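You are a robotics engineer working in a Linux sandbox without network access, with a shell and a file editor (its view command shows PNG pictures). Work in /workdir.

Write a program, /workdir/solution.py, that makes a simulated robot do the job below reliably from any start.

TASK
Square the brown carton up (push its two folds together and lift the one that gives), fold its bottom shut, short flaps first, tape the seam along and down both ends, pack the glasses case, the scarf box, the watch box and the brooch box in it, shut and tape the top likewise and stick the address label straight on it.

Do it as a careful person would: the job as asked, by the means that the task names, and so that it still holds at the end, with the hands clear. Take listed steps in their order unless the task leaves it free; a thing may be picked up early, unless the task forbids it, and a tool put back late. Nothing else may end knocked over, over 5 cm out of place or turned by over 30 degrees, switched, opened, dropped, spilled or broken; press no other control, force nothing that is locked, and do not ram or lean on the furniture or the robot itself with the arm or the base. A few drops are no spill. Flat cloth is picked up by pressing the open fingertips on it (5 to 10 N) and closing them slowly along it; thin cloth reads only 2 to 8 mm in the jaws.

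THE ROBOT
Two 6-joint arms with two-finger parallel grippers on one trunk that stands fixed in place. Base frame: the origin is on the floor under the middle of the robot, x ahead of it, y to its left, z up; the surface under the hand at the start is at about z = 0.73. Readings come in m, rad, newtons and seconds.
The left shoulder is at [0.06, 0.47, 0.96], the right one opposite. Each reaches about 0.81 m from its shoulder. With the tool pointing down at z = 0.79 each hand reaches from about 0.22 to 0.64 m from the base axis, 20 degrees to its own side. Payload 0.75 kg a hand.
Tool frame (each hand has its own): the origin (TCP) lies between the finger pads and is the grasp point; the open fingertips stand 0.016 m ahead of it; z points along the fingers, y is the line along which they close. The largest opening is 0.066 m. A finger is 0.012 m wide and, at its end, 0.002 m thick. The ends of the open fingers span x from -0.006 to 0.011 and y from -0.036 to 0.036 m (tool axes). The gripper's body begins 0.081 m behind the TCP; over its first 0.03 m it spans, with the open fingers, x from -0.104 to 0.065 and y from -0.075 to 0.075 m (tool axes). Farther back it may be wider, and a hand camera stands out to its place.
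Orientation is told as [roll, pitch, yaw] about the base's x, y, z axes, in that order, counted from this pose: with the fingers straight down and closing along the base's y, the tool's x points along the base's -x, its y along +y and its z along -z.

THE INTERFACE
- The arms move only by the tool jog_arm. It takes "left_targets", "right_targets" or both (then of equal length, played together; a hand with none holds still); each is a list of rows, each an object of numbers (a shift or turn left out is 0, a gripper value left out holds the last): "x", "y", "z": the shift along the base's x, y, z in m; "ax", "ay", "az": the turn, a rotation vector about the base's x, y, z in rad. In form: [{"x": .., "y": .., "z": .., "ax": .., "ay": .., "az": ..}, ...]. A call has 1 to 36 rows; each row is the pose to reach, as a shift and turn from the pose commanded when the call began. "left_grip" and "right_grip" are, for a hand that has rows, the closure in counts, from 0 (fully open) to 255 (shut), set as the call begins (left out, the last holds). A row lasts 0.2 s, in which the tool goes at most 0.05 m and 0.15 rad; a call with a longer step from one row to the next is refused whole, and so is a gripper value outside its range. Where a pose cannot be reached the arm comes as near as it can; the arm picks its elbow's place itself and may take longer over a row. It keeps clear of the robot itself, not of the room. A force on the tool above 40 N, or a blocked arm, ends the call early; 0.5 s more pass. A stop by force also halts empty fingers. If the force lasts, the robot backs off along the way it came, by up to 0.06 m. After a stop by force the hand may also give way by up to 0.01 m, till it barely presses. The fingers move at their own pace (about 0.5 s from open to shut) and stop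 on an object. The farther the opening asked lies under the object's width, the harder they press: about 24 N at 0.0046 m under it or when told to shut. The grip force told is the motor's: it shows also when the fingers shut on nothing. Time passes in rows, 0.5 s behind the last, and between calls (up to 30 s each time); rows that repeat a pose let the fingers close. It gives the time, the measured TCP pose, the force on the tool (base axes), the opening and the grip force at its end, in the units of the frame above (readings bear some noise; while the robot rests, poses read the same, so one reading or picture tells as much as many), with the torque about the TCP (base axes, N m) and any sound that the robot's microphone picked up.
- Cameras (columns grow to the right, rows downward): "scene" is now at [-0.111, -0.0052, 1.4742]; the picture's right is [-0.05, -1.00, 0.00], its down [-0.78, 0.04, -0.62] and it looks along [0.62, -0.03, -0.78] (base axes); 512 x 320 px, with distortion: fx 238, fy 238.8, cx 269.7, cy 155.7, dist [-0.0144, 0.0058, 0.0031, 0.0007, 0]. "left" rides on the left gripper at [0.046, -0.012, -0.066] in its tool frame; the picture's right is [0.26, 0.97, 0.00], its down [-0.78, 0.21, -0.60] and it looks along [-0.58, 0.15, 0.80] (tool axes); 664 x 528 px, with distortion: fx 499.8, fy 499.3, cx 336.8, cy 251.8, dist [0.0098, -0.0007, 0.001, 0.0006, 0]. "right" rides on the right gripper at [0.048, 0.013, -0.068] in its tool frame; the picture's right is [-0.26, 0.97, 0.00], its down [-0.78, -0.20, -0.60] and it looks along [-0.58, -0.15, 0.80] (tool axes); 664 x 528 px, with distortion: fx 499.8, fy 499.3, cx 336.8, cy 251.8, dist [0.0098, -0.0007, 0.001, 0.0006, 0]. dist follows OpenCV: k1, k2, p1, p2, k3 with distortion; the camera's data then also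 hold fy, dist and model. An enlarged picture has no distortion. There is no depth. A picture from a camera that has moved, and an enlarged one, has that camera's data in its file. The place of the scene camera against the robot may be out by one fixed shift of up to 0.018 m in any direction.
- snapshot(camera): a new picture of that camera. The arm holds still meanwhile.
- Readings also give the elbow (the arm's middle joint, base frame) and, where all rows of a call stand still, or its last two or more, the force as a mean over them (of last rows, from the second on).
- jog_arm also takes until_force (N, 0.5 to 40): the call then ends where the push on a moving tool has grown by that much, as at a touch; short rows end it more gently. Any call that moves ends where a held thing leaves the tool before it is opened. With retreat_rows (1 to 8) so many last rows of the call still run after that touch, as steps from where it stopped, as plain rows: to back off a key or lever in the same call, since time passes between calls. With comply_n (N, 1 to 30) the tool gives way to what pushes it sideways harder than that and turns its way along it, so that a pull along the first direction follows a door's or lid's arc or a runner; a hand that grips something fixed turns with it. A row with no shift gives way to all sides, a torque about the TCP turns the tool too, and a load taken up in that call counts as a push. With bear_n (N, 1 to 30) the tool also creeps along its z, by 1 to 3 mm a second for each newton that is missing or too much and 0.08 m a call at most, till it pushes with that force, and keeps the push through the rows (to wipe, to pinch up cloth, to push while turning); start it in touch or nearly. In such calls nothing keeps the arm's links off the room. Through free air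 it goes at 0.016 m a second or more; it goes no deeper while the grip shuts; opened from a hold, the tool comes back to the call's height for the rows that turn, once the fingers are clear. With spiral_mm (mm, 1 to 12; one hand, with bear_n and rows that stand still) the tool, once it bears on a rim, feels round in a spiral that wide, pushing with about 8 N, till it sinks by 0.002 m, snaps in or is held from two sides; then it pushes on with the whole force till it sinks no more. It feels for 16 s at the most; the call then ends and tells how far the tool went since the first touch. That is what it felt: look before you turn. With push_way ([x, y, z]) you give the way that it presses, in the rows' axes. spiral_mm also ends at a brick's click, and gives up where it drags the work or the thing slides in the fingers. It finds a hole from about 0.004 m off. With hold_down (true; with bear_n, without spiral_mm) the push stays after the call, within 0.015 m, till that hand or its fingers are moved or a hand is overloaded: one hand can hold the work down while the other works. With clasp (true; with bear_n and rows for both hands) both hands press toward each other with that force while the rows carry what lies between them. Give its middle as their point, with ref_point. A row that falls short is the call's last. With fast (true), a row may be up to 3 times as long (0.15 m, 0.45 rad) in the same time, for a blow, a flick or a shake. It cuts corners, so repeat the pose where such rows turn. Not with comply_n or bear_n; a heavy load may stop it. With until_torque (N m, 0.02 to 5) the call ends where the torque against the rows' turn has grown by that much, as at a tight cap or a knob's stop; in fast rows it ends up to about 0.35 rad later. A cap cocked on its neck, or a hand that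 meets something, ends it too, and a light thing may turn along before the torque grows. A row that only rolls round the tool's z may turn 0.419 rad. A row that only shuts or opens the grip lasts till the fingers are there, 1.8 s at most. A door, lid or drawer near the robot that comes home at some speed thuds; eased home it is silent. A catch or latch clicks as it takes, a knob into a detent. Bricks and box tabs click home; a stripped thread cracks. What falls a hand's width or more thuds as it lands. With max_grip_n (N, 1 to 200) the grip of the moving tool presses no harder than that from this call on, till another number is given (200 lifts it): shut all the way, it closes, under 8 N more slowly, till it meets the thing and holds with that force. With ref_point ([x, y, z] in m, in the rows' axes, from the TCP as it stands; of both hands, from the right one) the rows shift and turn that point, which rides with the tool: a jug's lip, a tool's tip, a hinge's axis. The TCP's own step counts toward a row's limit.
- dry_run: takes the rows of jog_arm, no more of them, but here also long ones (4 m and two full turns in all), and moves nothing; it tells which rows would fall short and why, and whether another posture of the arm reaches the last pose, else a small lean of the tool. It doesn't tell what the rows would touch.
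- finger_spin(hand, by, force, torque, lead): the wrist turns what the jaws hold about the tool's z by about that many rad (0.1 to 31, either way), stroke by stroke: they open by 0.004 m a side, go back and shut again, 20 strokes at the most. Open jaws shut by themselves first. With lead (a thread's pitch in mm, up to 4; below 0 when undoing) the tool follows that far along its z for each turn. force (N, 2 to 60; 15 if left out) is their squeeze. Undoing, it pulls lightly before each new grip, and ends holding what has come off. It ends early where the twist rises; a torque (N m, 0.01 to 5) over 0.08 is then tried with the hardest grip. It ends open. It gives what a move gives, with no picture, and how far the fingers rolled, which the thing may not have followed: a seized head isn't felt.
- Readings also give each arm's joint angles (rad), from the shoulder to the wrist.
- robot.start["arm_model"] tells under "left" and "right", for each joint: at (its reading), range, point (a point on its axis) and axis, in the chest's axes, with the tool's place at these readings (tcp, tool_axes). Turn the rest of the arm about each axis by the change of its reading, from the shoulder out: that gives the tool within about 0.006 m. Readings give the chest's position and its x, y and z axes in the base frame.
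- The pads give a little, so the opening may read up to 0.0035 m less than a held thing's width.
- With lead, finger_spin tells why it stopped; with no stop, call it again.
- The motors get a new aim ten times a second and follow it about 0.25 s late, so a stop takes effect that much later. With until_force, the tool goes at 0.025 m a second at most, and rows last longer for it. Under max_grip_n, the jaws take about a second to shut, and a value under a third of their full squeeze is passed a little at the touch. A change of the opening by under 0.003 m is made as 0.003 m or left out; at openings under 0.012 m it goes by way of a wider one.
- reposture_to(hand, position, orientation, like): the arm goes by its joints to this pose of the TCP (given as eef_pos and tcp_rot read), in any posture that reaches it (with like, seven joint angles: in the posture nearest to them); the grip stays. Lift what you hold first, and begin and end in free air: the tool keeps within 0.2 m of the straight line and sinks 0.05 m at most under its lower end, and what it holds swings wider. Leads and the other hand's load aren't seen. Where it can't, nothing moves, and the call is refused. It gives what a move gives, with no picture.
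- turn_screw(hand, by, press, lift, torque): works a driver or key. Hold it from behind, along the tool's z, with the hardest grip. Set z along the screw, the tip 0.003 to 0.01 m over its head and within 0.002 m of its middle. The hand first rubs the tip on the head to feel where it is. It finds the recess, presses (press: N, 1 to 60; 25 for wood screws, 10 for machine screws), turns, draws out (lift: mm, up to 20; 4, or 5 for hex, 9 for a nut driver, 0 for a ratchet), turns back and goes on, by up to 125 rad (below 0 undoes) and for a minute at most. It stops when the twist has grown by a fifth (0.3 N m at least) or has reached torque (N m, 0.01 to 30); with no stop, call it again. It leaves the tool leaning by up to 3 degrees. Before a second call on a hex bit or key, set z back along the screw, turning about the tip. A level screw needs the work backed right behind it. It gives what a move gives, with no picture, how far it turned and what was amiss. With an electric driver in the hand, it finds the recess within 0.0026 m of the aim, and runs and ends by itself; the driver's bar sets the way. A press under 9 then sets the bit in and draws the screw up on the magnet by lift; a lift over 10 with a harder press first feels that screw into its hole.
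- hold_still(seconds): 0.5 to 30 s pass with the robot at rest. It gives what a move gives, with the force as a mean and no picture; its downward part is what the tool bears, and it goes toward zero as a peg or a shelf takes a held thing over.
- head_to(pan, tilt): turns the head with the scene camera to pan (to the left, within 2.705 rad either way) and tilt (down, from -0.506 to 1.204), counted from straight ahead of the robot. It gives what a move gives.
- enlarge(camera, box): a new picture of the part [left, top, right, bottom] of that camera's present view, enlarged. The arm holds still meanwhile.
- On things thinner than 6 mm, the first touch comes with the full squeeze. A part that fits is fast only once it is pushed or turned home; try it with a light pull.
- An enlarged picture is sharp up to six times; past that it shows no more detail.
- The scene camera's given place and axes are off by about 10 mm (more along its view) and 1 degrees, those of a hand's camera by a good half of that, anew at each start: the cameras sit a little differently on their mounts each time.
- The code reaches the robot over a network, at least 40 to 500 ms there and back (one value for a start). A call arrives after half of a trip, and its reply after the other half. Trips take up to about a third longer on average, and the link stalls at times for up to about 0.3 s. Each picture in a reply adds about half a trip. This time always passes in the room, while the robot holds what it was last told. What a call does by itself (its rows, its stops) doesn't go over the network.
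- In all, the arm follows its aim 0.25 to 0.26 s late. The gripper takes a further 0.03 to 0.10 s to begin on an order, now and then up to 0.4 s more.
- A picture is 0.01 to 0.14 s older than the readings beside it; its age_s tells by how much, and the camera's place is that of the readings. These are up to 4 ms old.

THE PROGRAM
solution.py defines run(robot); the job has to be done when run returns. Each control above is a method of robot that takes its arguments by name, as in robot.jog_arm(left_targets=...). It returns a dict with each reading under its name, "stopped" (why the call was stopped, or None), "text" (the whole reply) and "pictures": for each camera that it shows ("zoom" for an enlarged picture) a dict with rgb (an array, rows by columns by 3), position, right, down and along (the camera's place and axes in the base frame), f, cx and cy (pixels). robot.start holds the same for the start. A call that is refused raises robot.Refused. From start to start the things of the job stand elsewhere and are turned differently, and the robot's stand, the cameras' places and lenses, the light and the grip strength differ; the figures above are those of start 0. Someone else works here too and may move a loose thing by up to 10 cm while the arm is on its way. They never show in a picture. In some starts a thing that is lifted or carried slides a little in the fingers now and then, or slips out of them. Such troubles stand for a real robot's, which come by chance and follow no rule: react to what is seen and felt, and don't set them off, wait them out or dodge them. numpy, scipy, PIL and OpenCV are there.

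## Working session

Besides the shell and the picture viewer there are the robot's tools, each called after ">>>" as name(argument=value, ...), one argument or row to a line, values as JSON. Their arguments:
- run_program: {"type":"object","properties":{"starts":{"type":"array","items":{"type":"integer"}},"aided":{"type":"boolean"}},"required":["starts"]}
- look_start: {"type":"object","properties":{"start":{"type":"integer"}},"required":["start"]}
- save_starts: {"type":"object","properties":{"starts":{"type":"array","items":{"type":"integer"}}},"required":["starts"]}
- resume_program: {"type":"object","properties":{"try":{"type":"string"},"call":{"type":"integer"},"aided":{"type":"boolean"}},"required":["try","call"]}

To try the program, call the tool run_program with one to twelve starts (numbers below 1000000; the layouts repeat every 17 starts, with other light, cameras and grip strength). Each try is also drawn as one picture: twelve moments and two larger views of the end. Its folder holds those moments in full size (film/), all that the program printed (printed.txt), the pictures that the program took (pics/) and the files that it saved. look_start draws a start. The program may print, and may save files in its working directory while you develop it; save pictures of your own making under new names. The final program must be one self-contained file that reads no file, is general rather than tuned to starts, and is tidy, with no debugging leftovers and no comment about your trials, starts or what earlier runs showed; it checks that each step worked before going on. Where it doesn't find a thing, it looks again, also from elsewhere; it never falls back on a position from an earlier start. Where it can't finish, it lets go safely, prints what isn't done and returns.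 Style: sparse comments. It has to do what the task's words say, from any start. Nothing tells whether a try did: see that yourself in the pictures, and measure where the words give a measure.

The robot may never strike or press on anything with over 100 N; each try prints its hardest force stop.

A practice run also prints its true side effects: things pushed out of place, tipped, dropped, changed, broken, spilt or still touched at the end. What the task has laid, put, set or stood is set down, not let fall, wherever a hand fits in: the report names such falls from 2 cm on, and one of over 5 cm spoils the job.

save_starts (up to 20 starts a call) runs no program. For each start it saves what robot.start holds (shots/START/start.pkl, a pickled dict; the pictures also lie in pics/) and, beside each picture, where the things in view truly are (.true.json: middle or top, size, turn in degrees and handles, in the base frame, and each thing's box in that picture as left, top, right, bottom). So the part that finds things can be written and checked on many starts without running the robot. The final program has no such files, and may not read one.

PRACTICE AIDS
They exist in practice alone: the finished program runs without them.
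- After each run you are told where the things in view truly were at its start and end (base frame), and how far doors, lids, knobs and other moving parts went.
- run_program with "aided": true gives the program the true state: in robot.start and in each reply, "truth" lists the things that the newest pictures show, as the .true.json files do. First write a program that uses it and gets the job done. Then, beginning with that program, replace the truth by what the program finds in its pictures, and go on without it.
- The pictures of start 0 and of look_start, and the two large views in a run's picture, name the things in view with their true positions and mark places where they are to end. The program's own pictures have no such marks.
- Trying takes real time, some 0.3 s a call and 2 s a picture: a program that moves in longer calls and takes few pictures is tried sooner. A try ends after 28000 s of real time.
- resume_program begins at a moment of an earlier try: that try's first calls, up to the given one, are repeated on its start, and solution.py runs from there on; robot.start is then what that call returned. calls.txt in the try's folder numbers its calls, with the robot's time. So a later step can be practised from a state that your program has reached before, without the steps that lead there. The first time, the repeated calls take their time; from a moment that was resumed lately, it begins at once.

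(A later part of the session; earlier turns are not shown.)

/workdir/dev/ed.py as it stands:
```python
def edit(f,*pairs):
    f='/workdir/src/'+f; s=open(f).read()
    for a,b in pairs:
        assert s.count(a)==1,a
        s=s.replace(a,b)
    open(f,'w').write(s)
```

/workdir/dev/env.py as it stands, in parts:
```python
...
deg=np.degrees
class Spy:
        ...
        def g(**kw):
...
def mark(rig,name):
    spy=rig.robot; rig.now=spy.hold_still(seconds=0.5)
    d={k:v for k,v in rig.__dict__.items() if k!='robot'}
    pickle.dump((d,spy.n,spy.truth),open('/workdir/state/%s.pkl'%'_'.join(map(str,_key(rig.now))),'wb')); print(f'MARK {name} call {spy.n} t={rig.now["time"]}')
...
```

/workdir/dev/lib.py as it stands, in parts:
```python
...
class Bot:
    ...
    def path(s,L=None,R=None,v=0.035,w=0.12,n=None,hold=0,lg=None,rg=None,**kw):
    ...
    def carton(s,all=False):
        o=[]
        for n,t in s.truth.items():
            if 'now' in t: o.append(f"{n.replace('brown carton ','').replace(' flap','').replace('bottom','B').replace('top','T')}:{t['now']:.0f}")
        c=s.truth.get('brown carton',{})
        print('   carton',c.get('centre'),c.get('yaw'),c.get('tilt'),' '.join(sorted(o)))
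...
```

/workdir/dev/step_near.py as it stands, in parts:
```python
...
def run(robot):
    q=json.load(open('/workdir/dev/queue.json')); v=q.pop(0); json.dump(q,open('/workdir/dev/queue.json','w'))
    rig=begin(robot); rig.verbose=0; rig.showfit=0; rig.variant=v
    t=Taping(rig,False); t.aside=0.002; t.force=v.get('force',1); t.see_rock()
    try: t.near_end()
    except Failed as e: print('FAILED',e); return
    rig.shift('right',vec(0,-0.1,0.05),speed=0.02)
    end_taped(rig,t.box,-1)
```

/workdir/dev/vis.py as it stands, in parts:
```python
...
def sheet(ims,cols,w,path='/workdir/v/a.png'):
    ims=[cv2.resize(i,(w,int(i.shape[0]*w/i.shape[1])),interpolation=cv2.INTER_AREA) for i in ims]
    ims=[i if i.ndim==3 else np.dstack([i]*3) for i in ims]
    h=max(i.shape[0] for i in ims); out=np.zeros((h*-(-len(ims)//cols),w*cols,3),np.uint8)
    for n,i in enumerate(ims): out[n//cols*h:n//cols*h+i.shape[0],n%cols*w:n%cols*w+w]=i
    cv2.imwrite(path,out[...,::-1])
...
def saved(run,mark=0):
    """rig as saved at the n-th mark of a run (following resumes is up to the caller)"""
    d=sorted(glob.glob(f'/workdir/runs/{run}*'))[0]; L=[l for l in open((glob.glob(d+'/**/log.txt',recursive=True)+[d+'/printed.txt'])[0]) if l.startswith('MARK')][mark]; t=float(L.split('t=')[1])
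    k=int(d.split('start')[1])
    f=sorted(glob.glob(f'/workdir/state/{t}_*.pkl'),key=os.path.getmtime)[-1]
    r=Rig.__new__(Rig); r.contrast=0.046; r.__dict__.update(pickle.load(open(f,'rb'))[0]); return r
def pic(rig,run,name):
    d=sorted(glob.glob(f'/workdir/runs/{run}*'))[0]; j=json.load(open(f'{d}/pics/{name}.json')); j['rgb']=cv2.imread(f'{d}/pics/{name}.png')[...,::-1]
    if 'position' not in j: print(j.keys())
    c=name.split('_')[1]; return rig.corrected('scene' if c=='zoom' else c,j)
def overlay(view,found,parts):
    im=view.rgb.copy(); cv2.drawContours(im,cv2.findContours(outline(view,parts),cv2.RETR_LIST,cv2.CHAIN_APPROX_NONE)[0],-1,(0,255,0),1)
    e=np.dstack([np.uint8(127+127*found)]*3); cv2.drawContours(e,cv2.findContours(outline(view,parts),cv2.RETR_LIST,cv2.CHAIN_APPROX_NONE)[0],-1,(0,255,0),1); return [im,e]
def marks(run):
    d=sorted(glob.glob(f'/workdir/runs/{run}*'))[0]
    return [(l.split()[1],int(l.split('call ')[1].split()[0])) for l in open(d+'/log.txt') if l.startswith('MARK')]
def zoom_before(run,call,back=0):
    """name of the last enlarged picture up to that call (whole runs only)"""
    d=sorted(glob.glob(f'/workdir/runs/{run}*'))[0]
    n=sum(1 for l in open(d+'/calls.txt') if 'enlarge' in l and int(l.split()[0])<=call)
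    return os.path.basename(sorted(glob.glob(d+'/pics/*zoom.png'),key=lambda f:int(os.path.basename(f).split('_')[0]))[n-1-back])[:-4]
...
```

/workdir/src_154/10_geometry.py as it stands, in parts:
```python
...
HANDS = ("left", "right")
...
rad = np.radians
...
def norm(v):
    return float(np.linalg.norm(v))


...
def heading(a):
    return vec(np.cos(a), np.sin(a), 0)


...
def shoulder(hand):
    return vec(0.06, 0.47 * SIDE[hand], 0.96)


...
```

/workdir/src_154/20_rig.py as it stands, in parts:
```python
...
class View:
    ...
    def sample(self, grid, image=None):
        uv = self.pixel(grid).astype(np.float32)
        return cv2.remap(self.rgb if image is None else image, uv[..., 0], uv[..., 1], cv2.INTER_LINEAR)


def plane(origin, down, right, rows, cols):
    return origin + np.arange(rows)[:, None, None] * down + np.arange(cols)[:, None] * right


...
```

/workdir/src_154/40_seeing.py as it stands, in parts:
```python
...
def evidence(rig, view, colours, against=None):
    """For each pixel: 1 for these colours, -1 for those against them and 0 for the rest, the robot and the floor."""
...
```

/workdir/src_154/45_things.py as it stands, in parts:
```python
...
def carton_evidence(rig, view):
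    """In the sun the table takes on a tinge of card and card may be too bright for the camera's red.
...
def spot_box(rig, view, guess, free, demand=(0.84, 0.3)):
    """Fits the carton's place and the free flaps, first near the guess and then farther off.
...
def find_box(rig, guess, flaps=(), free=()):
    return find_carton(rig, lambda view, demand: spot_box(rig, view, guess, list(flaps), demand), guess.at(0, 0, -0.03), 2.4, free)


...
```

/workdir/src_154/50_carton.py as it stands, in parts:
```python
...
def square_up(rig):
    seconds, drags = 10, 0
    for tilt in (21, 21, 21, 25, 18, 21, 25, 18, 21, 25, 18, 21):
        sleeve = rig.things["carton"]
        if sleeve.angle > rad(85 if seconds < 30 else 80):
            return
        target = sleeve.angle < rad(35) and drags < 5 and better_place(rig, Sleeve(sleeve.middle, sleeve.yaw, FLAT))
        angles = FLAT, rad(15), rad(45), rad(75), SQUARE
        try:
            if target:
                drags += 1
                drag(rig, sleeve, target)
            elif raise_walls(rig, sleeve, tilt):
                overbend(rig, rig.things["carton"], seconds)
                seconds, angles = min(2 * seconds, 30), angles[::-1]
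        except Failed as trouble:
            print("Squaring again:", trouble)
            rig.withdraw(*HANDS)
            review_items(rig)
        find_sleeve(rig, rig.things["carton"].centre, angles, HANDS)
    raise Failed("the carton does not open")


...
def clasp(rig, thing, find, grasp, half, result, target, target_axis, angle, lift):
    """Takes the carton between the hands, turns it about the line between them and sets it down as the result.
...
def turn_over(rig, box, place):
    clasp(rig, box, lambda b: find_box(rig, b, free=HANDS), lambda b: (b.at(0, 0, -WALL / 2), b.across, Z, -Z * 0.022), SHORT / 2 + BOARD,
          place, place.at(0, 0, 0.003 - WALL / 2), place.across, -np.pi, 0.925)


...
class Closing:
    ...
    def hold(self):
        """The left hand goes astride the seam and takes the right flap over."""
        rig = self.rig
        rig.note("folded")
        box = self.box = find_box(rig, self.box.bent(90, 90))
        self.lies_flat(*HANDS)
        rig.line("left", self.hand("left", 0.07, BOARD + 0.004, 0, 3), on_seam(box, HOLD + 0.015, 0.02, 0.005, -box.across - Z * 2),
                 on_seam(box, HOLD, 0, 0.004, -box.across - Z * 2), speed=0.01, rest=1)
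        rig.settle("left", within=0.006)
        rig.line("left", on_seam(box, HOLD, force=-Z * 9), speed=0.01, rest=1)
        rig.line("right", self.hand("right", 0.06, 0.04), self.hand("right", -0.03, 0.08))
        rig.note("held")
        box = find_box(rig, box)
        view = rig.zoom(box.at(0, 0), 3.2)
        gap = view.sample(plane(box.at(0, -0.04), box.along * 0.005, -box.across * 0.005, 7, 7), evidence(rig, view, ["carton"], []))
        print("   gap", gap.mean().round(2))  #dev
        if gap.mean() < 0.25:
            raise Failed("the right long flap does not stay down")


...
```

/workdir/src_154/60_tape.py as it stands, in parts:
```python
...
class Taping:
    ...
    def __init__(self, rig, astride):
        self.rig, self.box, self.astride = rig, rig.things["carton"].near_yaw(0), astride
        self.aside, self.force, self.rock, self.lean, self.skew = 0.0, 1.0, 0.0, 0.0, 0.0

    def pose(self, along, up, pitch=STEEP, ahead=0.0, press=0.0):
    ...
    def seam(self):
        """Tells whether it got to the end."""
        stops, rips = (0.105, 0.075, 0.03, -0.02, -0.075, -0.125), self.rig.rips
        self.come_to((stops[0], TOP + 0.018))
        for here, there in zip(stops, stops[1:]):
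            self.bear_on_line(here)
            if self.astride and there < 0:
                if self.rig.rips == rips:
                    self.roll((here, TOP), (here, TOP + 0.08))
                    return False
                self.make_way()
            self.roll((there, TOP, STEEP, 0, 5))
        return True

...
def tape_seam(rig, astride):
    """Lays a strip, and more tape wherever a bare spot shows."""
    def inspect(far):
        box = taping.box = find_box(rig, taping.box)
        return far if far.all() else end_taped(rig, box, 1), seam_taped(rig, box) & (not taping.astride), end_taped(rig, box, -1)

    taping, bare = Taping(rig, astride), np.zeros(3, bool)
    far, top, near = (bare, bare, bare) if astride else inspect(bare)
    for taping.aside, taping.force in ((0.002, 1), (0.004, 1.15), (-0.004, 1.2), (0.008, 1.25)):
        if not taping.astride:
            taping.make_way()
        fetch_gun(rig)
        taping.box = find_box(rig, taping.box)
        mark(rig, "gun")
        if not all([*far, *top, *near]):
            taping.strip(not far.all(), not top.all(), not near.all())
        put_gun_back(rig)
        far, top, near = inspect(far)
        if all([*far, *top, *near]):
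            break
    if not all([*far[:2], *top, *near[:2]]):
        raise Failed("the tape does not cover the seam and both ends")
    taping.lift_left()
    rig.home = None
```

View /workdir/v/a.png

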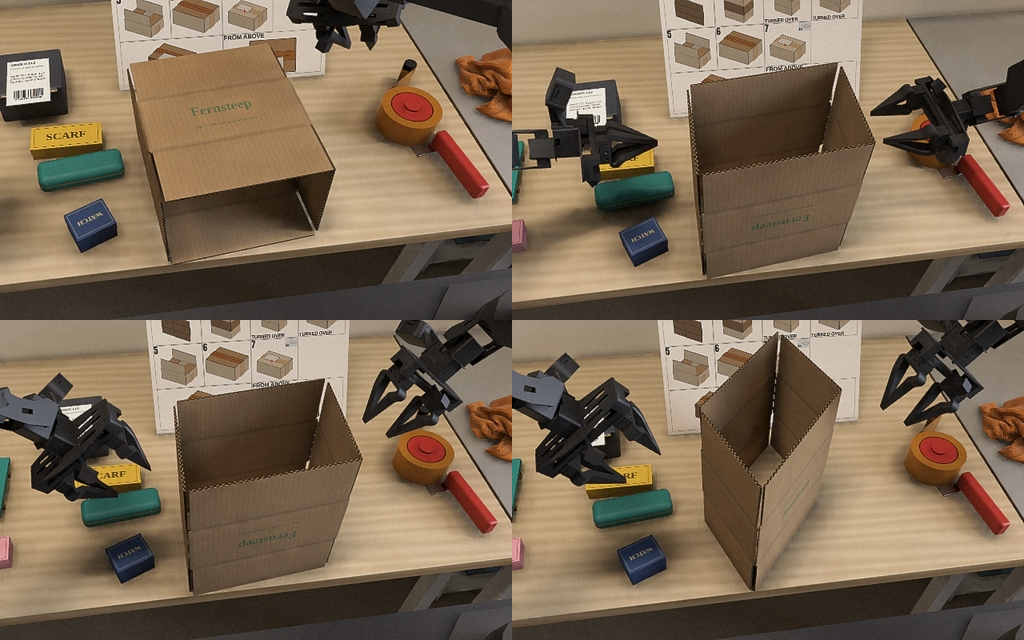

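```bash
cd /workdir && ls runs/154_start132/pics | grep -E "^1(5[3-9]|6[0-6])_.*png" | tr '\n' ' '; cat > dev/t65.py <<'EOF'
from vis import *
run='154_start132'; d=glob.glob(f'/workdir/runs/{run}*')[0]
fs=[f for n in (158,159,160,161,162) for f in sorted(glob.glob(f'{d}/pics/{n}_*.png'))]
ims=[cv2.imread(f)[...,::-1] for f in fs][:3]
run='154_start153'; d=glob.glob(f'/workdir/runs/{run}*')[0]
ims+=[cv2.imread(f'{d}/pics/{zoom_before(run,c,b)}.png')[...,::-1] for c,b in ((745,0),(750,0),(830,0))]
print(fs)
sheet(ims,2,640)
EOF
cd dev; python t65.py; sed -n '/MARK 10/,/MARK gun call 940/p' ../runs/154_start153/log.txt | sed -e 's/   */ /g' -e 's/ r [-0-9.]*\/[0-9.]*//g' | cut -c1-200 | head -70
```

```text
154_zoom.png 162_zoom.png 164_zoom.png ['/workdir/runs/154_start132/pics/162_zoom.png']
MARK 10:fold_the_top's_short_flaps cpu 1 call 564 t=1051.6
wedged: c=[0. 0. 0.] long=[1. 0. 0.] up=[0. 0. 1.] wall ? B ? ? ? ? T ? ? ? ?
 crease 0 2.0 crease 15 2.0 crease 30 2.0 crease 44 1.9 crease 44 1.9left half: c=[0. 0. 0.] long=[1. 0. 0.] up=[0. 0. 1.] wall ? B ? ? ? ? T ? ? ? ?
left flat: c=[0. 0. 0.] long=[1. 0. 0.] up=[0. 0. 1.] wall ? B ? ? ? ? T ? ? ? ?
 tips [48. 7.]
 crease 0 1.5 crease 15 1.5 crease 30 1.5 crease 44 1.5 crease 44 1.5folded: c=[0. 0. 0.] long=[1. 0. 0.] up=[0. 0. 1.] wall ? B ? ? ? ? T ? ? ? ?
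 tips [ 52. 7. -42. 1.]
held: c=[0. 0. 0.] long=[1. 0. 0.] up=[0. 0. 1.] wall ? B ? ? ? ? T ? ? ? ?
 gap 0.97
MARK gun call 615 t=1139.7
 hold -1.5 -0.1 match 0.89 0.47 arrived w19.4 n [120 4 98] rock -0.6 
 pre w19.4 n [152 1 -59] rock -0.6 
 give 10.0 [628]>> heard: rip
 give -1.5 hold 1.7 0.0 match 0.81 0.68 w19.8 n [136 9 -58] rock 6.7 
 give 1.1 righted w20.2 n [136 -0 -61] rock 7.9 
 [638]>> heard: snap, rip
 give -0.1 [640]>> heard: rip
 up w20.7 n [136 -0 -6] rock 8.2 
 pre w18.9 n [104 1 34] rock 4.0 
 give -1.4 hold 0.3 0.1 match 0.79 0.49 w18.9 n [102 -1 16] rock 3.1 
 give 0.3 hold -0.2 0.1 match 0.81 0.47 w18.7 n [78 -4 16] rock 3.0 
 [661]>> heard: snap, rip
 give -1.2 righted w18.7 n [71 -1 16] rock 2.1 
 [664]>> heard: rip
 give 0.8 hold 0.7 0.0 match 0.88 0.35 w18.7 n [34 -2 16] rock 2.0 
 beside 24 50 0.4 0.41 [ 0.421 -0.156 0. ]
 [674]>> heard: rip
 give -0.9 hold -0.8 0.2 match 0.85 0.39 w18.7 n [-18 -4 16] rock 2.0 
 [682]>> heard: rip
 give 0.2 righted w18.7 n [-19 -1 16] rock 1.8 
 [685]>> heard: rip, rip
 give -0.1 hold -0.5 0.2 match 0.80 0.38 w18.7 n [-72 -6 16] rock 1.8 
 give 0.2 righted w18.7 n [-75 1 16] rock 1.6 
 [698]>> heard: rip
 hold -1.3 0.1 match 0.70 0.31 hold -2.1 0.8 match 0.73 0.31 w18.7 n [-151 -6 16] rock 1.6 
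 left at [ 0. 3. -3.]
MARK off call 706 t=1265.5
 near {} 19.7 28.0 2.4
 pre w18.7 n [-157 1 -10] rock -1.1 
 give -0.8 wall w18.9 n [-136 0 -11] rock -1.7 
 give -2.7 give -0.4 wall w19.1 n [-136 1 -34] rock -1.6 
 [721]>> heard: rip
 give 1.2 wall w19.4 n [-136 1 -10] rock -2.2 
 give -5.0 [727]>> heard: rip
 give -3.3 give -0.4 wall w19.1 n [-136 2 -35] rock 0.7 
 [732]>> heard: snap, rip
 give 0.3 wall w19.4 n [-136 -2 -60] rock -0.4 
 [735]>> heard: snap
 cells [0.33 0.26 0.21]
 cells [ 1. 1. 1. 1. 1. 1. 1. 1. -0.5 -1. ]
 cells [0.33 0.31 0.26]
 beside 24 50 0.4 0.41 [ 0.422 -0.156 0. ]
MARK gun call 766 t=1366.6
 hold -1.2 0.0 match 0.90 0.47 arrived w19.1 n [118 2 91] rock -0.4 
 pre w19.1 n [104 6 34] rock -0.4 
 [776]>> heard: rip
 give -4.2 give -0.4 hold -1.1 0.0 match 0.83 0.43 w19.1 n [103 0 16] rock 0.1 
 [783]>> heard: rip
 give 0.6 hold -0.4 0.0 match 0.80 0.44 w19.1 n [80 -1 16] rock 0.5 
 [791]>> heard: rip
 give 0.1 righted w19.1 n [73 4 16] rock 0.6 
 [794]>> heard: rip
 give -1.0 hold 0.0 0.1 match 0.86 0.39 w19.1 n [30 1 16] rock 0.5 
 [800]>> heard: rip
 give 0.6 hold -0.0 0.1 match 0.77 0.35 w19.1 n [-18 0 16] rock 0.6 
 [806]>> heard: rip, rip
 give -1.0 hold 0.1 0.1 match 0.78 0.34 w19.1 n [-76 -0 16] rock 0.6 
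 give 0.6 righted w19.1 n [-75 5 16] rock 0.4 
 [818]>> heard: rip
 [820]>> heard: snap
```

View /workdir/v/a.png

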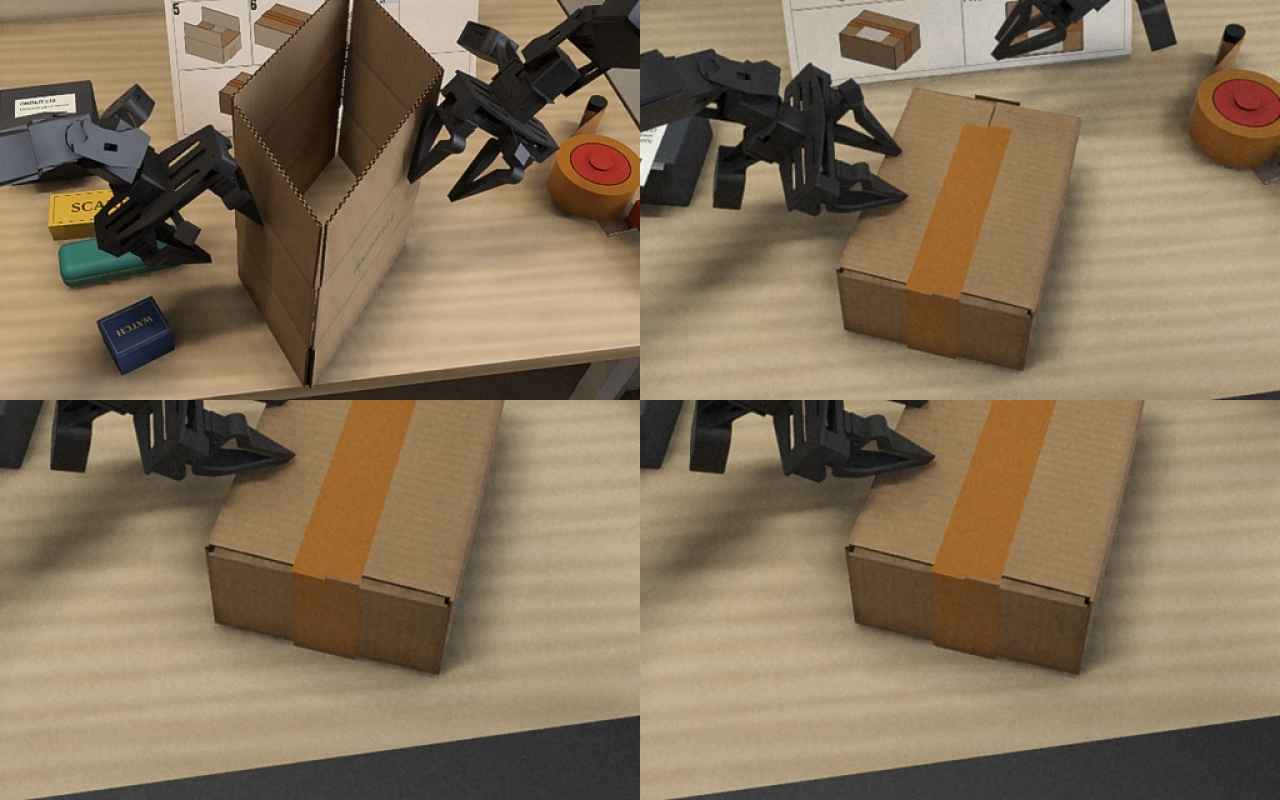

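```bash
cd /workdir; cat > dev/t66.py <<'EOF'
from vis import *
out=[]
for k in (132,156,157,158,160,162):
    run=f'154_start{k}'; ms=marks(run); i=[n for n,(a,c) in enumerate(ms) if a.startswith('2:')][0]; r=saved(run,i); c=ms[i][1]
    v=pic(r,run,zoom_before(run,c+3)); g=r.things['carton']
    _fit=env.fit; xs=[]
    def f(*a,**k): x=_fit(*a,**k); xs.append(x); return x
    env.fit=f; b=env.spot_box(r,v,g,[]); env.fit=_fit
    x=xs[-1]; print(k,g.middle,deg(g.yaw),'->',x[:2],deg(x[2]),deg(x[3]),len(xs))
    parts=[p+np.outer((p-b.middle)@b.across,b.along)*x[-1] for p in b.parts()]
    im=overlay(v,carton_evidence(r,v),parts)
    out+=im if k==132 else im[:1]
sheet(out[:4],2,700)
EOF
cd dev; python t66.py; sed -n '/^def pressing/,/^def [a-z]*(/p' ../src/10_geometry.py | head -30; grep -h "^level" ../runs/154_*/log.txt | cut -c1-120
```

```text
132 [ 0.403 -0.181  0.   ] 96.37123672199742 -> [ 0.404 -0.181] 96.29360952808815 7.3398662549686025 1
156 [ 0.404 -0.179  0.   ] 94.31328676848455 -> [ 0.403 -0.179] 94.07024370715324 5.211149329495322 1
157 [ 0.408 -0.18   0.   ] 93.4493621065673 -> [ 0.408 -0.18 ] 93.21510473925572 3.816898910005584 1
158 [ 0.407 -0.18   0.   ] 93.3421267637515 -> [ 0.407 -0.18 ] 93.57204217850689 4.795940984399528 1
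160 [ 0.405 -0.18   0.   ] 94.16257010136869 -> [ 0.405 -0.179] 93.76965778118281 5.28095002415859 1
162 [ 0.404 -0.179  0.   ] 94.49490765745605 -> [ 0.404 -0.179] 94.44710026504687 5.462588624217076 1
def pressing(hand, pose, force, point):
    """The pose to command so that the soft arm, held at this pose, exerts this force at a point."""
    q = inverse(hand, *pose)
    return forward(hand, q + levers(hand, q, pose[1].T @ (point - pose[0])) @ force / STIFFNESS)


# Clearance: the arm is a set of balls, the room a set of upright boxes

HAND_BALLS = vec([(0, s * y, z, r) for s in (-1, 1) for y, z, r in
                  ((0.028, 0.006, 0.012), (0.034, -0.02, 0.018), (0.04, -0.05, 0.026), (0.05, -0.1, 0.03))]
                 + [(0, 0, -0.1, 0.035), (-0.05, 0, -0.1, 0.03), (-0.08, 0, -0.1, 0.028),
                    (0.046, 0, -0.072, 0.024), (0, 0, -0.15, 0.042), (0, 0, -0.2, 0.042)])


def balls(hand, q, load=()):
level False [0. 0.] ? ? ? ? ? up [0. 0.] l e=[ 1 -0  2] F=[-1  3  1] r e=[2 0 0] F=[-0 -1  2]
level False [0. 0.] ? ? ? ? ? up [0. 0.] l e=[ 4 -2  9] F=[-1  1  7] r e=[ 3 -2  4] F=[ 2 -2  7]
level False [0. 0.] ? ? ? ? ? up [0. 0.] l e=[7 1 9] F=[-2  3  5] r e=[ 5 -2  4] F=[ 1 -3  6]
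level False [0. 0.] ? ? ? ? ? up [0. 0.] l e=[-9 -7 10] F=[-3  3  6] r e=[2 1 4] F=[1 1 6]
level False [0. 0.] ? ? ? ? ? up [0. 0.] l e=[10  0 10] F=[1 3 8] r e=[ 5 -2  6] F=[ 1 -4 10]
level False [0. 0.] ? ? ? ? ? up [0. 0.] l e=[-7 -8 10] F=[-2  2  6] r e=[ 2 -2  6] F=[-0 -1  7]
level False [0. 0.] ? ? ? ? ? up [0. 0.] l e=[ 8 -2 10] F=[0 2 6] r e=[ 5 -1  4] F=[ 2 -2  7]
level False [0. 0.] ? ? ? ? ? up [0. 0.] l e=[-5 -8 11] F=[-4  6  5] r e=[ 2 -1  5] F=[-0 -0  6]
level False [0. 0.] ? ? ? ? ? up [0. 0.] l e=[ 4 -2 11] F=[-1  2  6] r e=[ 5 -2  4] F=[ 2 -0  7]
level False [0. 0.] ? ? ? ? ? up [0. 0.] l e=[-8 -8 10] F=[-2  4  7] r e=[ 1 -0  5] F=[1 1 6]
level False [0. 0.] ? ? ? ? ? up [0. 0.] l e=[1 0 7] F=[-1  2  5] r e=[ 3 -1  3] F=[ 1 -1  7]
level False [0. 0.] ? ? ? ? ? up [0. 0.] l e=[-3 -7 10] F=[-1  3  6] r e=[-1  1  7] F=[0 2 6]
level False [0. 0.] ? ? ? ? ? up [0. 0.] l e=[ 4 -2 11] F=[-0  1  6] r e=[ 6 -3  3] F=[ 2 -2  7]
level False [0. 0.] ? ? ? ? ? up [0. 0.] l e=[ -8 -10  13] F=[-3  5  7] r e=[ 2 -1  3] F=[ 1 -0  7]
level False [0. 0.] ? ? ? ? ? up [0. 0.] l e=[ 3 -3 11] F=[-1  2  6] r e=[ 4 -0  6] F=[ 1 -1  8]
level False [0. 0.] ? ? ? ? ? up [0. 0.] l e=[-6 -7 13] F=[-4  5  6] r e=[-1 -0  4] F=[0 1 6]
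level False [0. 0.] ? ? ? ? ? up [0. 0.] l e=[ 7 -1 13] F=[1 1 7] r e=[ 5 -3  7] F=[ 1 -3 10]
level False [0. 0.] ? ? ? ? ? up [0. 0.] l e=[-10  -8  11] F=[-3  4  7] r e=[2 0 5] F=[ 0 -0  7]
level False [0. 0.] ? ? ? ? ? up [0. 0.] l e=[ 3 -3  9] F=[-0  0  6] r e=[ 3 -1  4] F=[ 2 -1  6]
level True [0. 0.] ? ? ? ? ? up [0. 0.] l e=[11  1 14] F=[0 2 8] r e=[ 5 -2  8] F=[-0 -5 13]
level False [0. 0.] ? ? ? ? ? up [0. 0.] l e=[ 1 -3  7] F=[-2  4  7] r e=[2 1 5] F=[1 1 5]
level False [0. 0.] ? ? ? ? ? up [0. 0.] l e=[-1 -5  7] F=[-5  8  6] r e=[ 3 -2  2] F=[ 0 -1  7]
```

View /workdir/v/a.png

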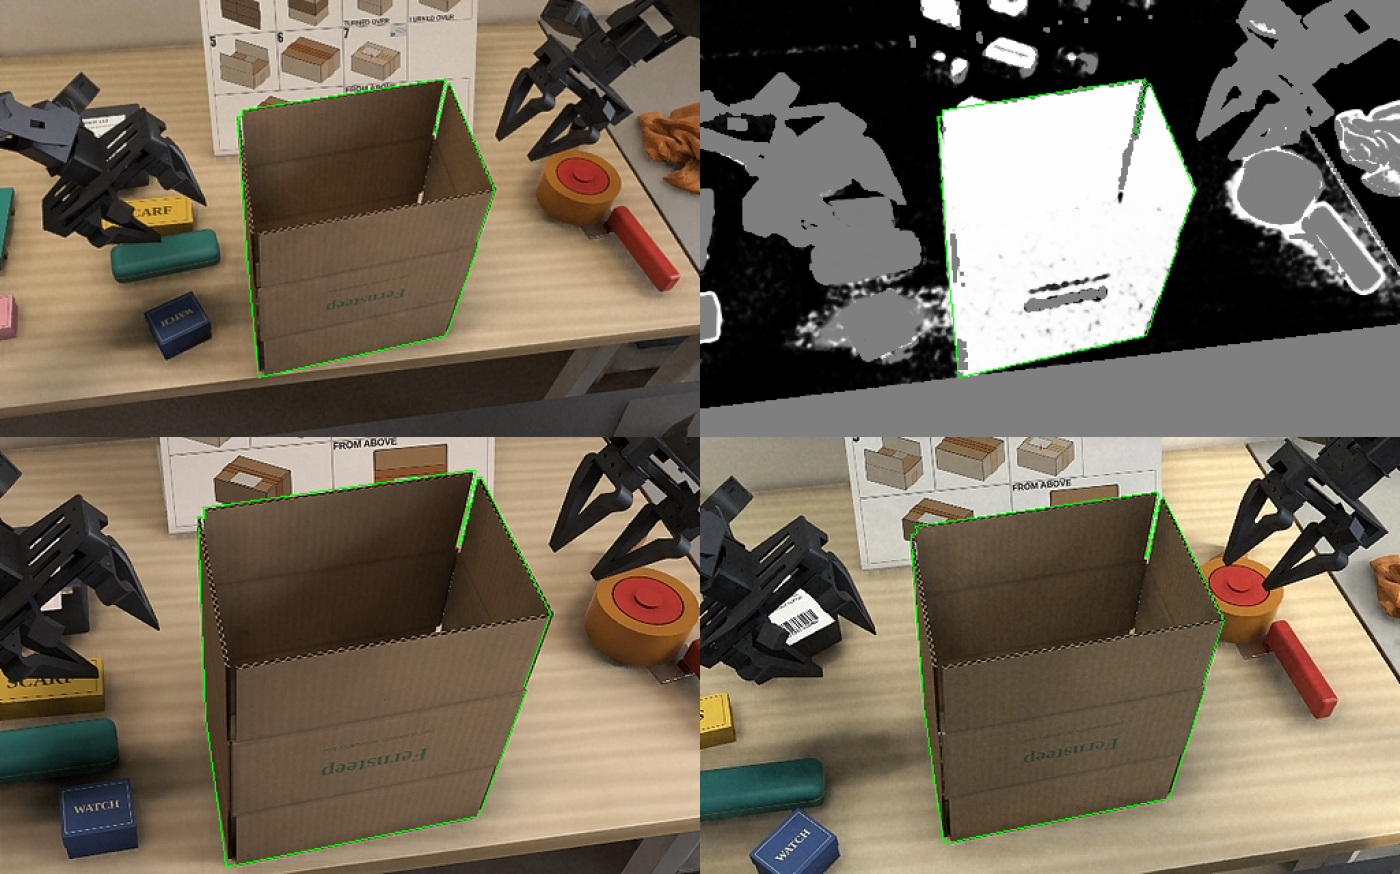

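```bash
cd /workdir; cat > /tmp/e3.py <<'EOF'
import sys; sys.path.insert(0,'/workdir/dev')
from ed import edit
edit('50_carton.py',('''    clasp(rig, box, lambda b: find_box(rig, b, free=HANDS), lambda b: (b.at(0, 0, -WALL / 2), b.across, Z, -Z * 0.022), SHORT / 2 + BOARD,
''','''    """If the right wrist would come too near its shoulder, the hands close a little askew and turn the carton."""
    def grasp(b):
        ways = [heading(b.yaw + rad(a)) for a in range(90, 105, 2)]
        way = max(ways, key=lambda n: min(norm((b.middle - n * 0.32 - shoulder("right"))[:2]), 0.178))
        return b.at(0, 0, -WALL / 2), way, Z, -Z * 0.022

    clasp(rig, box, lambda b: find_box(rig, b, free=HANDS), grasp, SHORT / 2 + BOARD,
'''),
('''        gap = view.sample(plane(box.at(0, -0.04), box.along * 0.005, -box.across * 0.005, 7, 7), evidence(rig, view, ["carton"], []))
''','''        card = np.maximum(evidence(rig, view, ["carton"], []), view.rgb[..., 0] > 245)
        gap = view.sample(plane(box.at(0, -0.04), box.along * 0.005, -box.across * 0.005, 7, 7), card)
'''),
('''    seconds, drags = 10, 0
''','''    seconds, drags = 25, 0
'''))
edit('60_tape.py',('''        self.aside, self.force, self.rock, self.lean, self.skew = 0.0, 1.0, 0.0, 0.0, 0.0
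''','''        self.start, self.aside, self.force, self.rock, self.lean, self.skew = 0.105, 0.0, 1.0, 0.0, 0.0, 0.0
'''),
('''        stops, rips = (0.105, 0.075,''','''        stops, rips = (self.start, 0.075,'''),
('''        mark(rig, "gun")
''','''        if top.any() and not top[-1]:
            taping.start = min(taping.start + 0.01, 0.132)
        mark(rig, "gun")
'''))
EOF
python /tmp/e3.py; grep -n "def shoulder" -A3 src/10_geometry.py; cat > dev/step.py <<'EOF'
import job,env
def run(robot):
    job.run(robot,upto=4)
EOF
```

```text
110:def shoulder(hand):
111-    return vec(0.06, 0.47 * SIDE[hand], 0.96)
112-
113-
```

>>> run_program(
  starts=[132,120,157],
  aided=true,
)

```text
start 132: the program ran to its end; ended at 232 s after 110 calls; force stops 0; side effects: none; picture: runs/155_start132/film.png
truly, at the start (base frame, m): brown carton middle [0.479, -0.192, 0.732], turned -76.0 degrees; glasses case middle [0.482, 0.044, 0.748], turned -85.0 degrees; brown carton inside top [0.436, -0.203, 0.818], turned -76.0 degrees; scarf box middle [0.558, 0.075, 0.745], turned -90.0 degrees; watch box middle [0.37, 0.037, 0.75], turned 113.0 degrees; brooch box middle [0.414, 0.269, 0.744], turned 5.0 degrees; address label middle [0.659, 0.137, 0.805], turned -87.0 degrees; brown carton front bottom flap middle [0.388, -0.215, 0.732], turned to 0.0 degrees (shut 90.0, open 0.0); brown carton left bottom flap middle [0.383, -0.18, 0.739], turned to 0.0 degrees (shut 90.0, open 0.0); brown carton back bottom flap middle [0.43, -0.379, 0.742], turned to 0.0 degrees (shut 90.0, open 0.0); brown carton left wall middle [0.47, -0.158, 0.739], turned to 2.0 degrees (shut 90.0, open 0.0); brown carton back wall middle [0.521, -0.356, 0.742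], turned to 178.0 degrees (shut 90.0, open 0.0); brown carton left top flap middle [0.557, -0.135, 0.739], turned to 0.0 degrees (shut 90.0, open 0.0); brown carton front top flap middle [0.57, -0.169, 0.732], turned to 0.0 degrees (shut 90.0, open 0.0); brown carton back top flap middle [0.612, -0.333, 0.742], turned to 0.0 degrees (shut 90.0, open 0.0); phone bridge middle [0.567, 0.295, 0.747], turned -90.0 degrees
truly, at the end (base frame, m): brown carton middle [0.318, -0.177, 0.866], turned -84.0 degrees; glasses case middle [0.482, 0.05, 0.748], turned -83.0 degrees; brown carton inside top [0.404, -0.169, 0.911], turned -84.0 degrees; scarf box middle [0.558, 0.075, 0.745], turned -90.0 degrees; watch box middle [0.37, 0.037, 0.75], turned 113.0 degrees; brooch box middle [0.414, 0.269, 0.744], turned 5.0 degrees; address label middle [0.659, 0.137, 0.805], turned -87.0 degrees; brown carton left bottom flap middle [0.395, -0.093, 0.908], turned to 96.7 degrees (shut 90.0, open 0.0); brown carton left wall middle [0.393, -0.051, 0.866], turned to 87.7 degrees (shut 90.0, open 0.0); brown carton right wall middle [0.417, -0.293, 0.866], turned to 87.7 degrees (shut 90.0, open 0.0); brown carton right bottom flap middle [0.414, -0.25, 0.908], turned to 97.3 degrees (shut 90.0, open 0.0); brown carton front bottom flap middle [0.317, -0.177, 0.96], turned to -1.4 degrees (shut 90.0, open 0.0); brown carton back bottom flap middle [0.493, -0.166, 0.96], turned to -1.4 degrees (shut 90.0, open 0.0); brown carton left top flap middle [0.393, -0.051, 0.777], turned to 1.0 degrees (shut 90.0, open 0.0); brown carton right top flap middle [0.417, -0.293, 0.777], turned to 0.0 degrees (shut 90.0, open 0.0); brown carton back wall middle [0.492, -0.166, 0.866], turned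 to 92.3 degrees (shut 90.0, open 0.0)
truly, parts that move: brown carton front bottom flap turns from 90 (shut) to 0 (open) degrees: 0 at the start, -1.5 to 0.3 on the way, -1.4 at the end; brown carton left bottom flap turns from 90 (shut) to 0 (open) degrees: 0 at the start, 0 to 147.9 on the way, 96.7 at the end; brown carton back bottom flap turns from 90 (shut) to 0 (open) degrees: 0 at the start, -1.5 to 0.2 on the way, -1.4 at the end; brown carton left wall turns from 90 (shut) to 0 (open) degrees: 2 at the start, 2 to 135 on the way, 87.7 at the end; brown carton back wall turns from 90 (shut) to 0 (open) degrees: 178 at the start, 45 to 178 on the way, 92.3 at the end; brown carton left top flap turns from 90 (shut) to 0 (open) degrees: 0 at the start, 0 to 1 on the way, 1 at the end; brown carton front top flap turns from 90 (shut) to 0 (open) degrees: 0 at the start, 0 to 1.6 on the way, 1.3 at the end; brown carton back top flap turns from 90 (shut) to 0 (open) degrees: 0 at the start, 0 to 0.8 on the way, 0.8 at the end
MARK 3:fold_the_bottom's_short_flaps cpu 1 call 110 t=232.2

start 120: the program ran to its end; ended at 258 s after 135 calls; force stops 0; side effects: none; picture: runs/155_start120/film.png
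truly, at the start (base frame, m): brown carton middle [0.437, -0.145, 0.732], turned -90.0 degrees; glasses case middle [0.403, 0.105, 0.748], turned -89.0 degrees; brown carton inside top [0.392, -0.145, 0.818], turned -90.0 degrees; scarf box middle [0.487, 0.105, 0.745], turned -92.0 degrees; watch box middle [0.303, 0.233, 0.75], turned -132.0 degrees; brooch box middle [0.282, 0.145, 0.744], turned -100.0 degrees; address label middle [0.6, 0.115, 0.805], turned -90.0 degrees; brown carton left bottom flap middle [0.347, -0.11, 0.739], turned to 0.0 degrees (shut 90.0, open 0.0); brown carton front bottom flap middle [0.343, -0.145, 0.732], turned to 0.0 degrees (shut 90.0, open 0.0); brown carton left wall middle [0.437, -0.11, 0.739], turned to 2.0 degrees (shut 90.0, open 0.0); brown carton back bottom flap middle [0.343, -0.315, 0.742], turned to 0.0 degrees (shut 90.0, open 0.0); phone bridge middle [0.517, 0.295, 0.747], turned -90.0 degrees; brown carton left top flap middle [0.527, -0.11, 0.739], turned to 0.0 degrees (shut 90.0, open 0.0); brown carton front top flap middle [0.531, -0.145, 0.732], turned to 0.0 degrees (shut 90.0, open 0.0); brown carton back wall middle [0.437, -0.315, 0.742], turned to 178.0 degrees (shut 90.0, open 0.0); label feeder middle [0.626, 0.115, 0.767], turned -90.0 degrees
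truly, at the end (base frame, m): brown carton middle [0.328, -0.188, 0.866], turned -84.0 degrees; glasses case middle [0.403, 0.105, 0.748], turned -89.0 degrees; brown carton inside top [0.414, -0.178, 0.911], turned -84.0 degrees; scarf box middle [0.487, 0.105, 0.745], turned -92.0 degrees; watch box middle [0.303, 0.233, 0.75], turned -132.0 degrees; brooch box middle [0.282, 0.145, 0.744], turned -100.0 degrees; address label middle [0.6, 0.115, 0.805], turned -90.0 degrees; brown carton left bottom flap middle [0.404, -0.103, 0.908], turned to 97.3 degrees (shut 90.0, open 0.0); brown carton left wall middle [0.401, -0.06, 0.866], turned to 87.7 degrees (shut 90.0, open 0.0); brown carton right wall middle [0.427, -0.303, 0.866], turned to 87.7 degrees (shut 90.0, open 0.0); brown carton right bottom flap middle [0.424, -0.26, 0.907], turned to 98.0 degrees (shut 90.0, open 0.0); brown carton front bottom flap middle [0.326, -0.188, 0.96], turned to -1.4 degrees (shut 90.0, open 0.0); brown carton back bottom flap middle [0.502, -0.176, 0.96], turned to -1.4 degrees (shut 90.0, open 0.0); brown carton left top flap middle [0.401, -0.06, 0.777], turned to 0.0 degrees (shut 90.0, open 0.0); brown carton right top flap middle [0.427, -0.303, 0.777], turned to 0.1 degrees (shut 90.0, open 0.0); brown carton back wall middle [0.501, -0.176, 0.866], turned to 92.3 degrees (shut 90.0, open 0.0)
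truly, parts that move: brown carton left bottom flap turns from 90 (shut) to 0 (open) degrees: 0 at the start, 0 to 147.2 on the way, 97.3 at the end; brown carton front bottom flap turns from 90 (shut) to 0 (open) degrees: 0 at the start, -5.4 to 0 on the way, -1.4 at the end; brown carton left wall turns from 90 (shut) to 0 (open) degrees: 2 at the start, 2 to 135 on the way, 87.7 at the end; brown carton back bottom flap turns from 90 (shut) to 0 (open) degrees: 0 at the start, -6.4 to 0.2 on the way, -1.4 at the end; brown carton left top flap turns from 90 (shut) to 0 (open) degrees: 0 at the start, 0 to 0 on the way, 0 at the end; brown carton front top flap turns from 90 (shut) to 0 (open) degrees: 0 at the start, -1.6 to 1.2 on the way, 1.1 at the end; brown carton back wall turns from 90 (shut) to 0 (open) degrees: 178 at the start, 45 to 178 on the way, 92.3 at the end; brown carton right bottom flap turns from 90 (shut) to 0 (open) degrees: -0 at the start, -0 to 147.1 on the way, 98 at the end
MARK 3:fold_the_bottom's_short_flaps cpu 2 call 135 t=258.3

start 157: the program ran to its end; ended at 246 s after 106 calls; force stops 0; side effects: none; picture: runs/155_start157/film.png
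truly, at the start (base frame, m): brown carton middle [0.379, -0.094, 0.732], turned -95.0 degrees; glasses case middle [0.4, 0.134, 0.748], turned -91.0 degrees; brown carton inside top [0.335, -0.09, 0.818], turned -95.0 degrees; scarf box middle [0.497, 0.223, 0.745], turned 97.0 degrees; watch box middle [0.313, 0.092, 0.75], turned -47.0 degrees; brooch box middle [0.367, 0.29, 0.744], turned 105.0 degrees; address label middle [0.609, 0.095, 0.805], turned -60.0 degrees; brown carton left bottom flap middle [0.293, -0.051, 0.739], turned to 0.0 degrees (shut 90.0, open 0.0); brown carton front bottom flap middle [0.286, -0.085, 0.732], turned to 0.0 degrees (shut 90.0, open 0.0); brown carton left wall middle [0.382, -0.059, 0.739], turned to 2.0 degrees (shut 90.0, open 0.0); phone bridge middle [0.517, 0.345, 0.747], turned -90.0 degrees; brown carton back bottom flap middle [0.269, -0.255, 0.742], turned to 0.0 degrees (shut 90.0, open 0.0); brown carton back wall middle [0.363, -0.264, 0.742], turned to 178.0 degrees (shut 90.0, open 0.0); brown carton left top flap middle [0.472, -0.068, 0.739], turned to 0.0 degrees (shut 90.0, open 0.0); light bar middle [0.517, 0.409, 0.752], turned 0.0 degrees; brown carton front top flap middle [0.472, -0.103, 0.732], turned to 0.0 degrees (shut 90.0, open 0.0)
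truly, at the end (base frame, m): brown carton middle [0.318, -0.176, 0.866], turned -87.0 degrees; glasses case middle [0.4, 0.134, 0.748], turned -91.0 degrees; brown carton inside top [0.405, -0.172, 0.911], turned -87.0 degrees; scarf box middle [0.497, 0.223, 0.745], turned 97.0 degrees; watch box middle [0.313, 0.092, 0.75], turned -47.0 degrees; brooch box middle [0.367, 0.29, 0.744], turned 105.0 degrees; address label middle [0.609, 0.095, 0.805], turned -60.0 degrees; brown carton left bottom flap middle [0.401, -0.096, 0.913], turned to 90.0 degrees (shut 90.0, open 0.0); brown carton left wall middle [0.4, -0.053, 0.866], turned to 88.3 degrees (shut 90.0, open 0.0); brown carton right bottom flap middle [0.41, -0.253, 0.914], turned to 89.5 degrees (shut 90.0, open 0.0); brown carton right wall middle [0.411, -0.296, 0.866], turned to 88.3 degrees (shut 90.0, open 0.0); brown carton front bottom flap middle [0.318, -0.176, 0.96], turned to 0.0 degrees (shut 90.0, open 0.0); brown carton back bottom flap middle [0.492, -0.173, 0.96], turned to 0.1 degrees (shut 90.0, open 0.0); brown carton left top flap middle [0.4, -0.053, 0.777], turned to 0.0 degrees (shut 90.0, open 0.0); brown carton right top flap middle [0.41, -0.296, 0.777], turned to -0.0 degrees (shut 90.0, open 0.0); brown carton back wall middle [0.492, -0.173, 0.866], turned to 91.7 degrees (shut 90.0, open 0.0)
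truly, parts that move: brown carton left bottom flap turns from 90 (shut) to 0 (open) degrees: 0 at the start, 0 to 148 on the way, 90 at the end; brown carton front bottom flap turns from 90 (shut) to 0 (open) degrees: 0 at the start, 0 to 0.1 on the way, 0 at the end; brown carton left wall turns from 90 (shut) to 0 (open) degrees: 2 at the start, 2 to 135 on the way, 88.3 at the end; brown carton back bottom flap turns from 90 (shut) to 0 (open) degrees: 0 at the start, 0 to 0.1 on the way, 0.1 at the end; brown carton back wall turns from 90 (shut) to 0 (open) degrees: 178 at the start, 45 to 178 on the way, 91.7 at the end; brown carton left top flap turns from 90 (shut) to 0 (open) degrees: 0 at the start, 0 to 0 on the way, 0 at the end; brown carton front top flap turns from 90 (shut) to 0 (open) degrees: 0 at the start, 0 to 0.2 on the way, 0.1 at the end; brown carton back top flap turns from 90 (shut) to 0 (open) degrees: 0 at the start, 0 to 1.3 on the way, 0.8 at the end
MARK 3:fold_the_bottom's_short_flaps cpu 1 call 106 t=245.8
```

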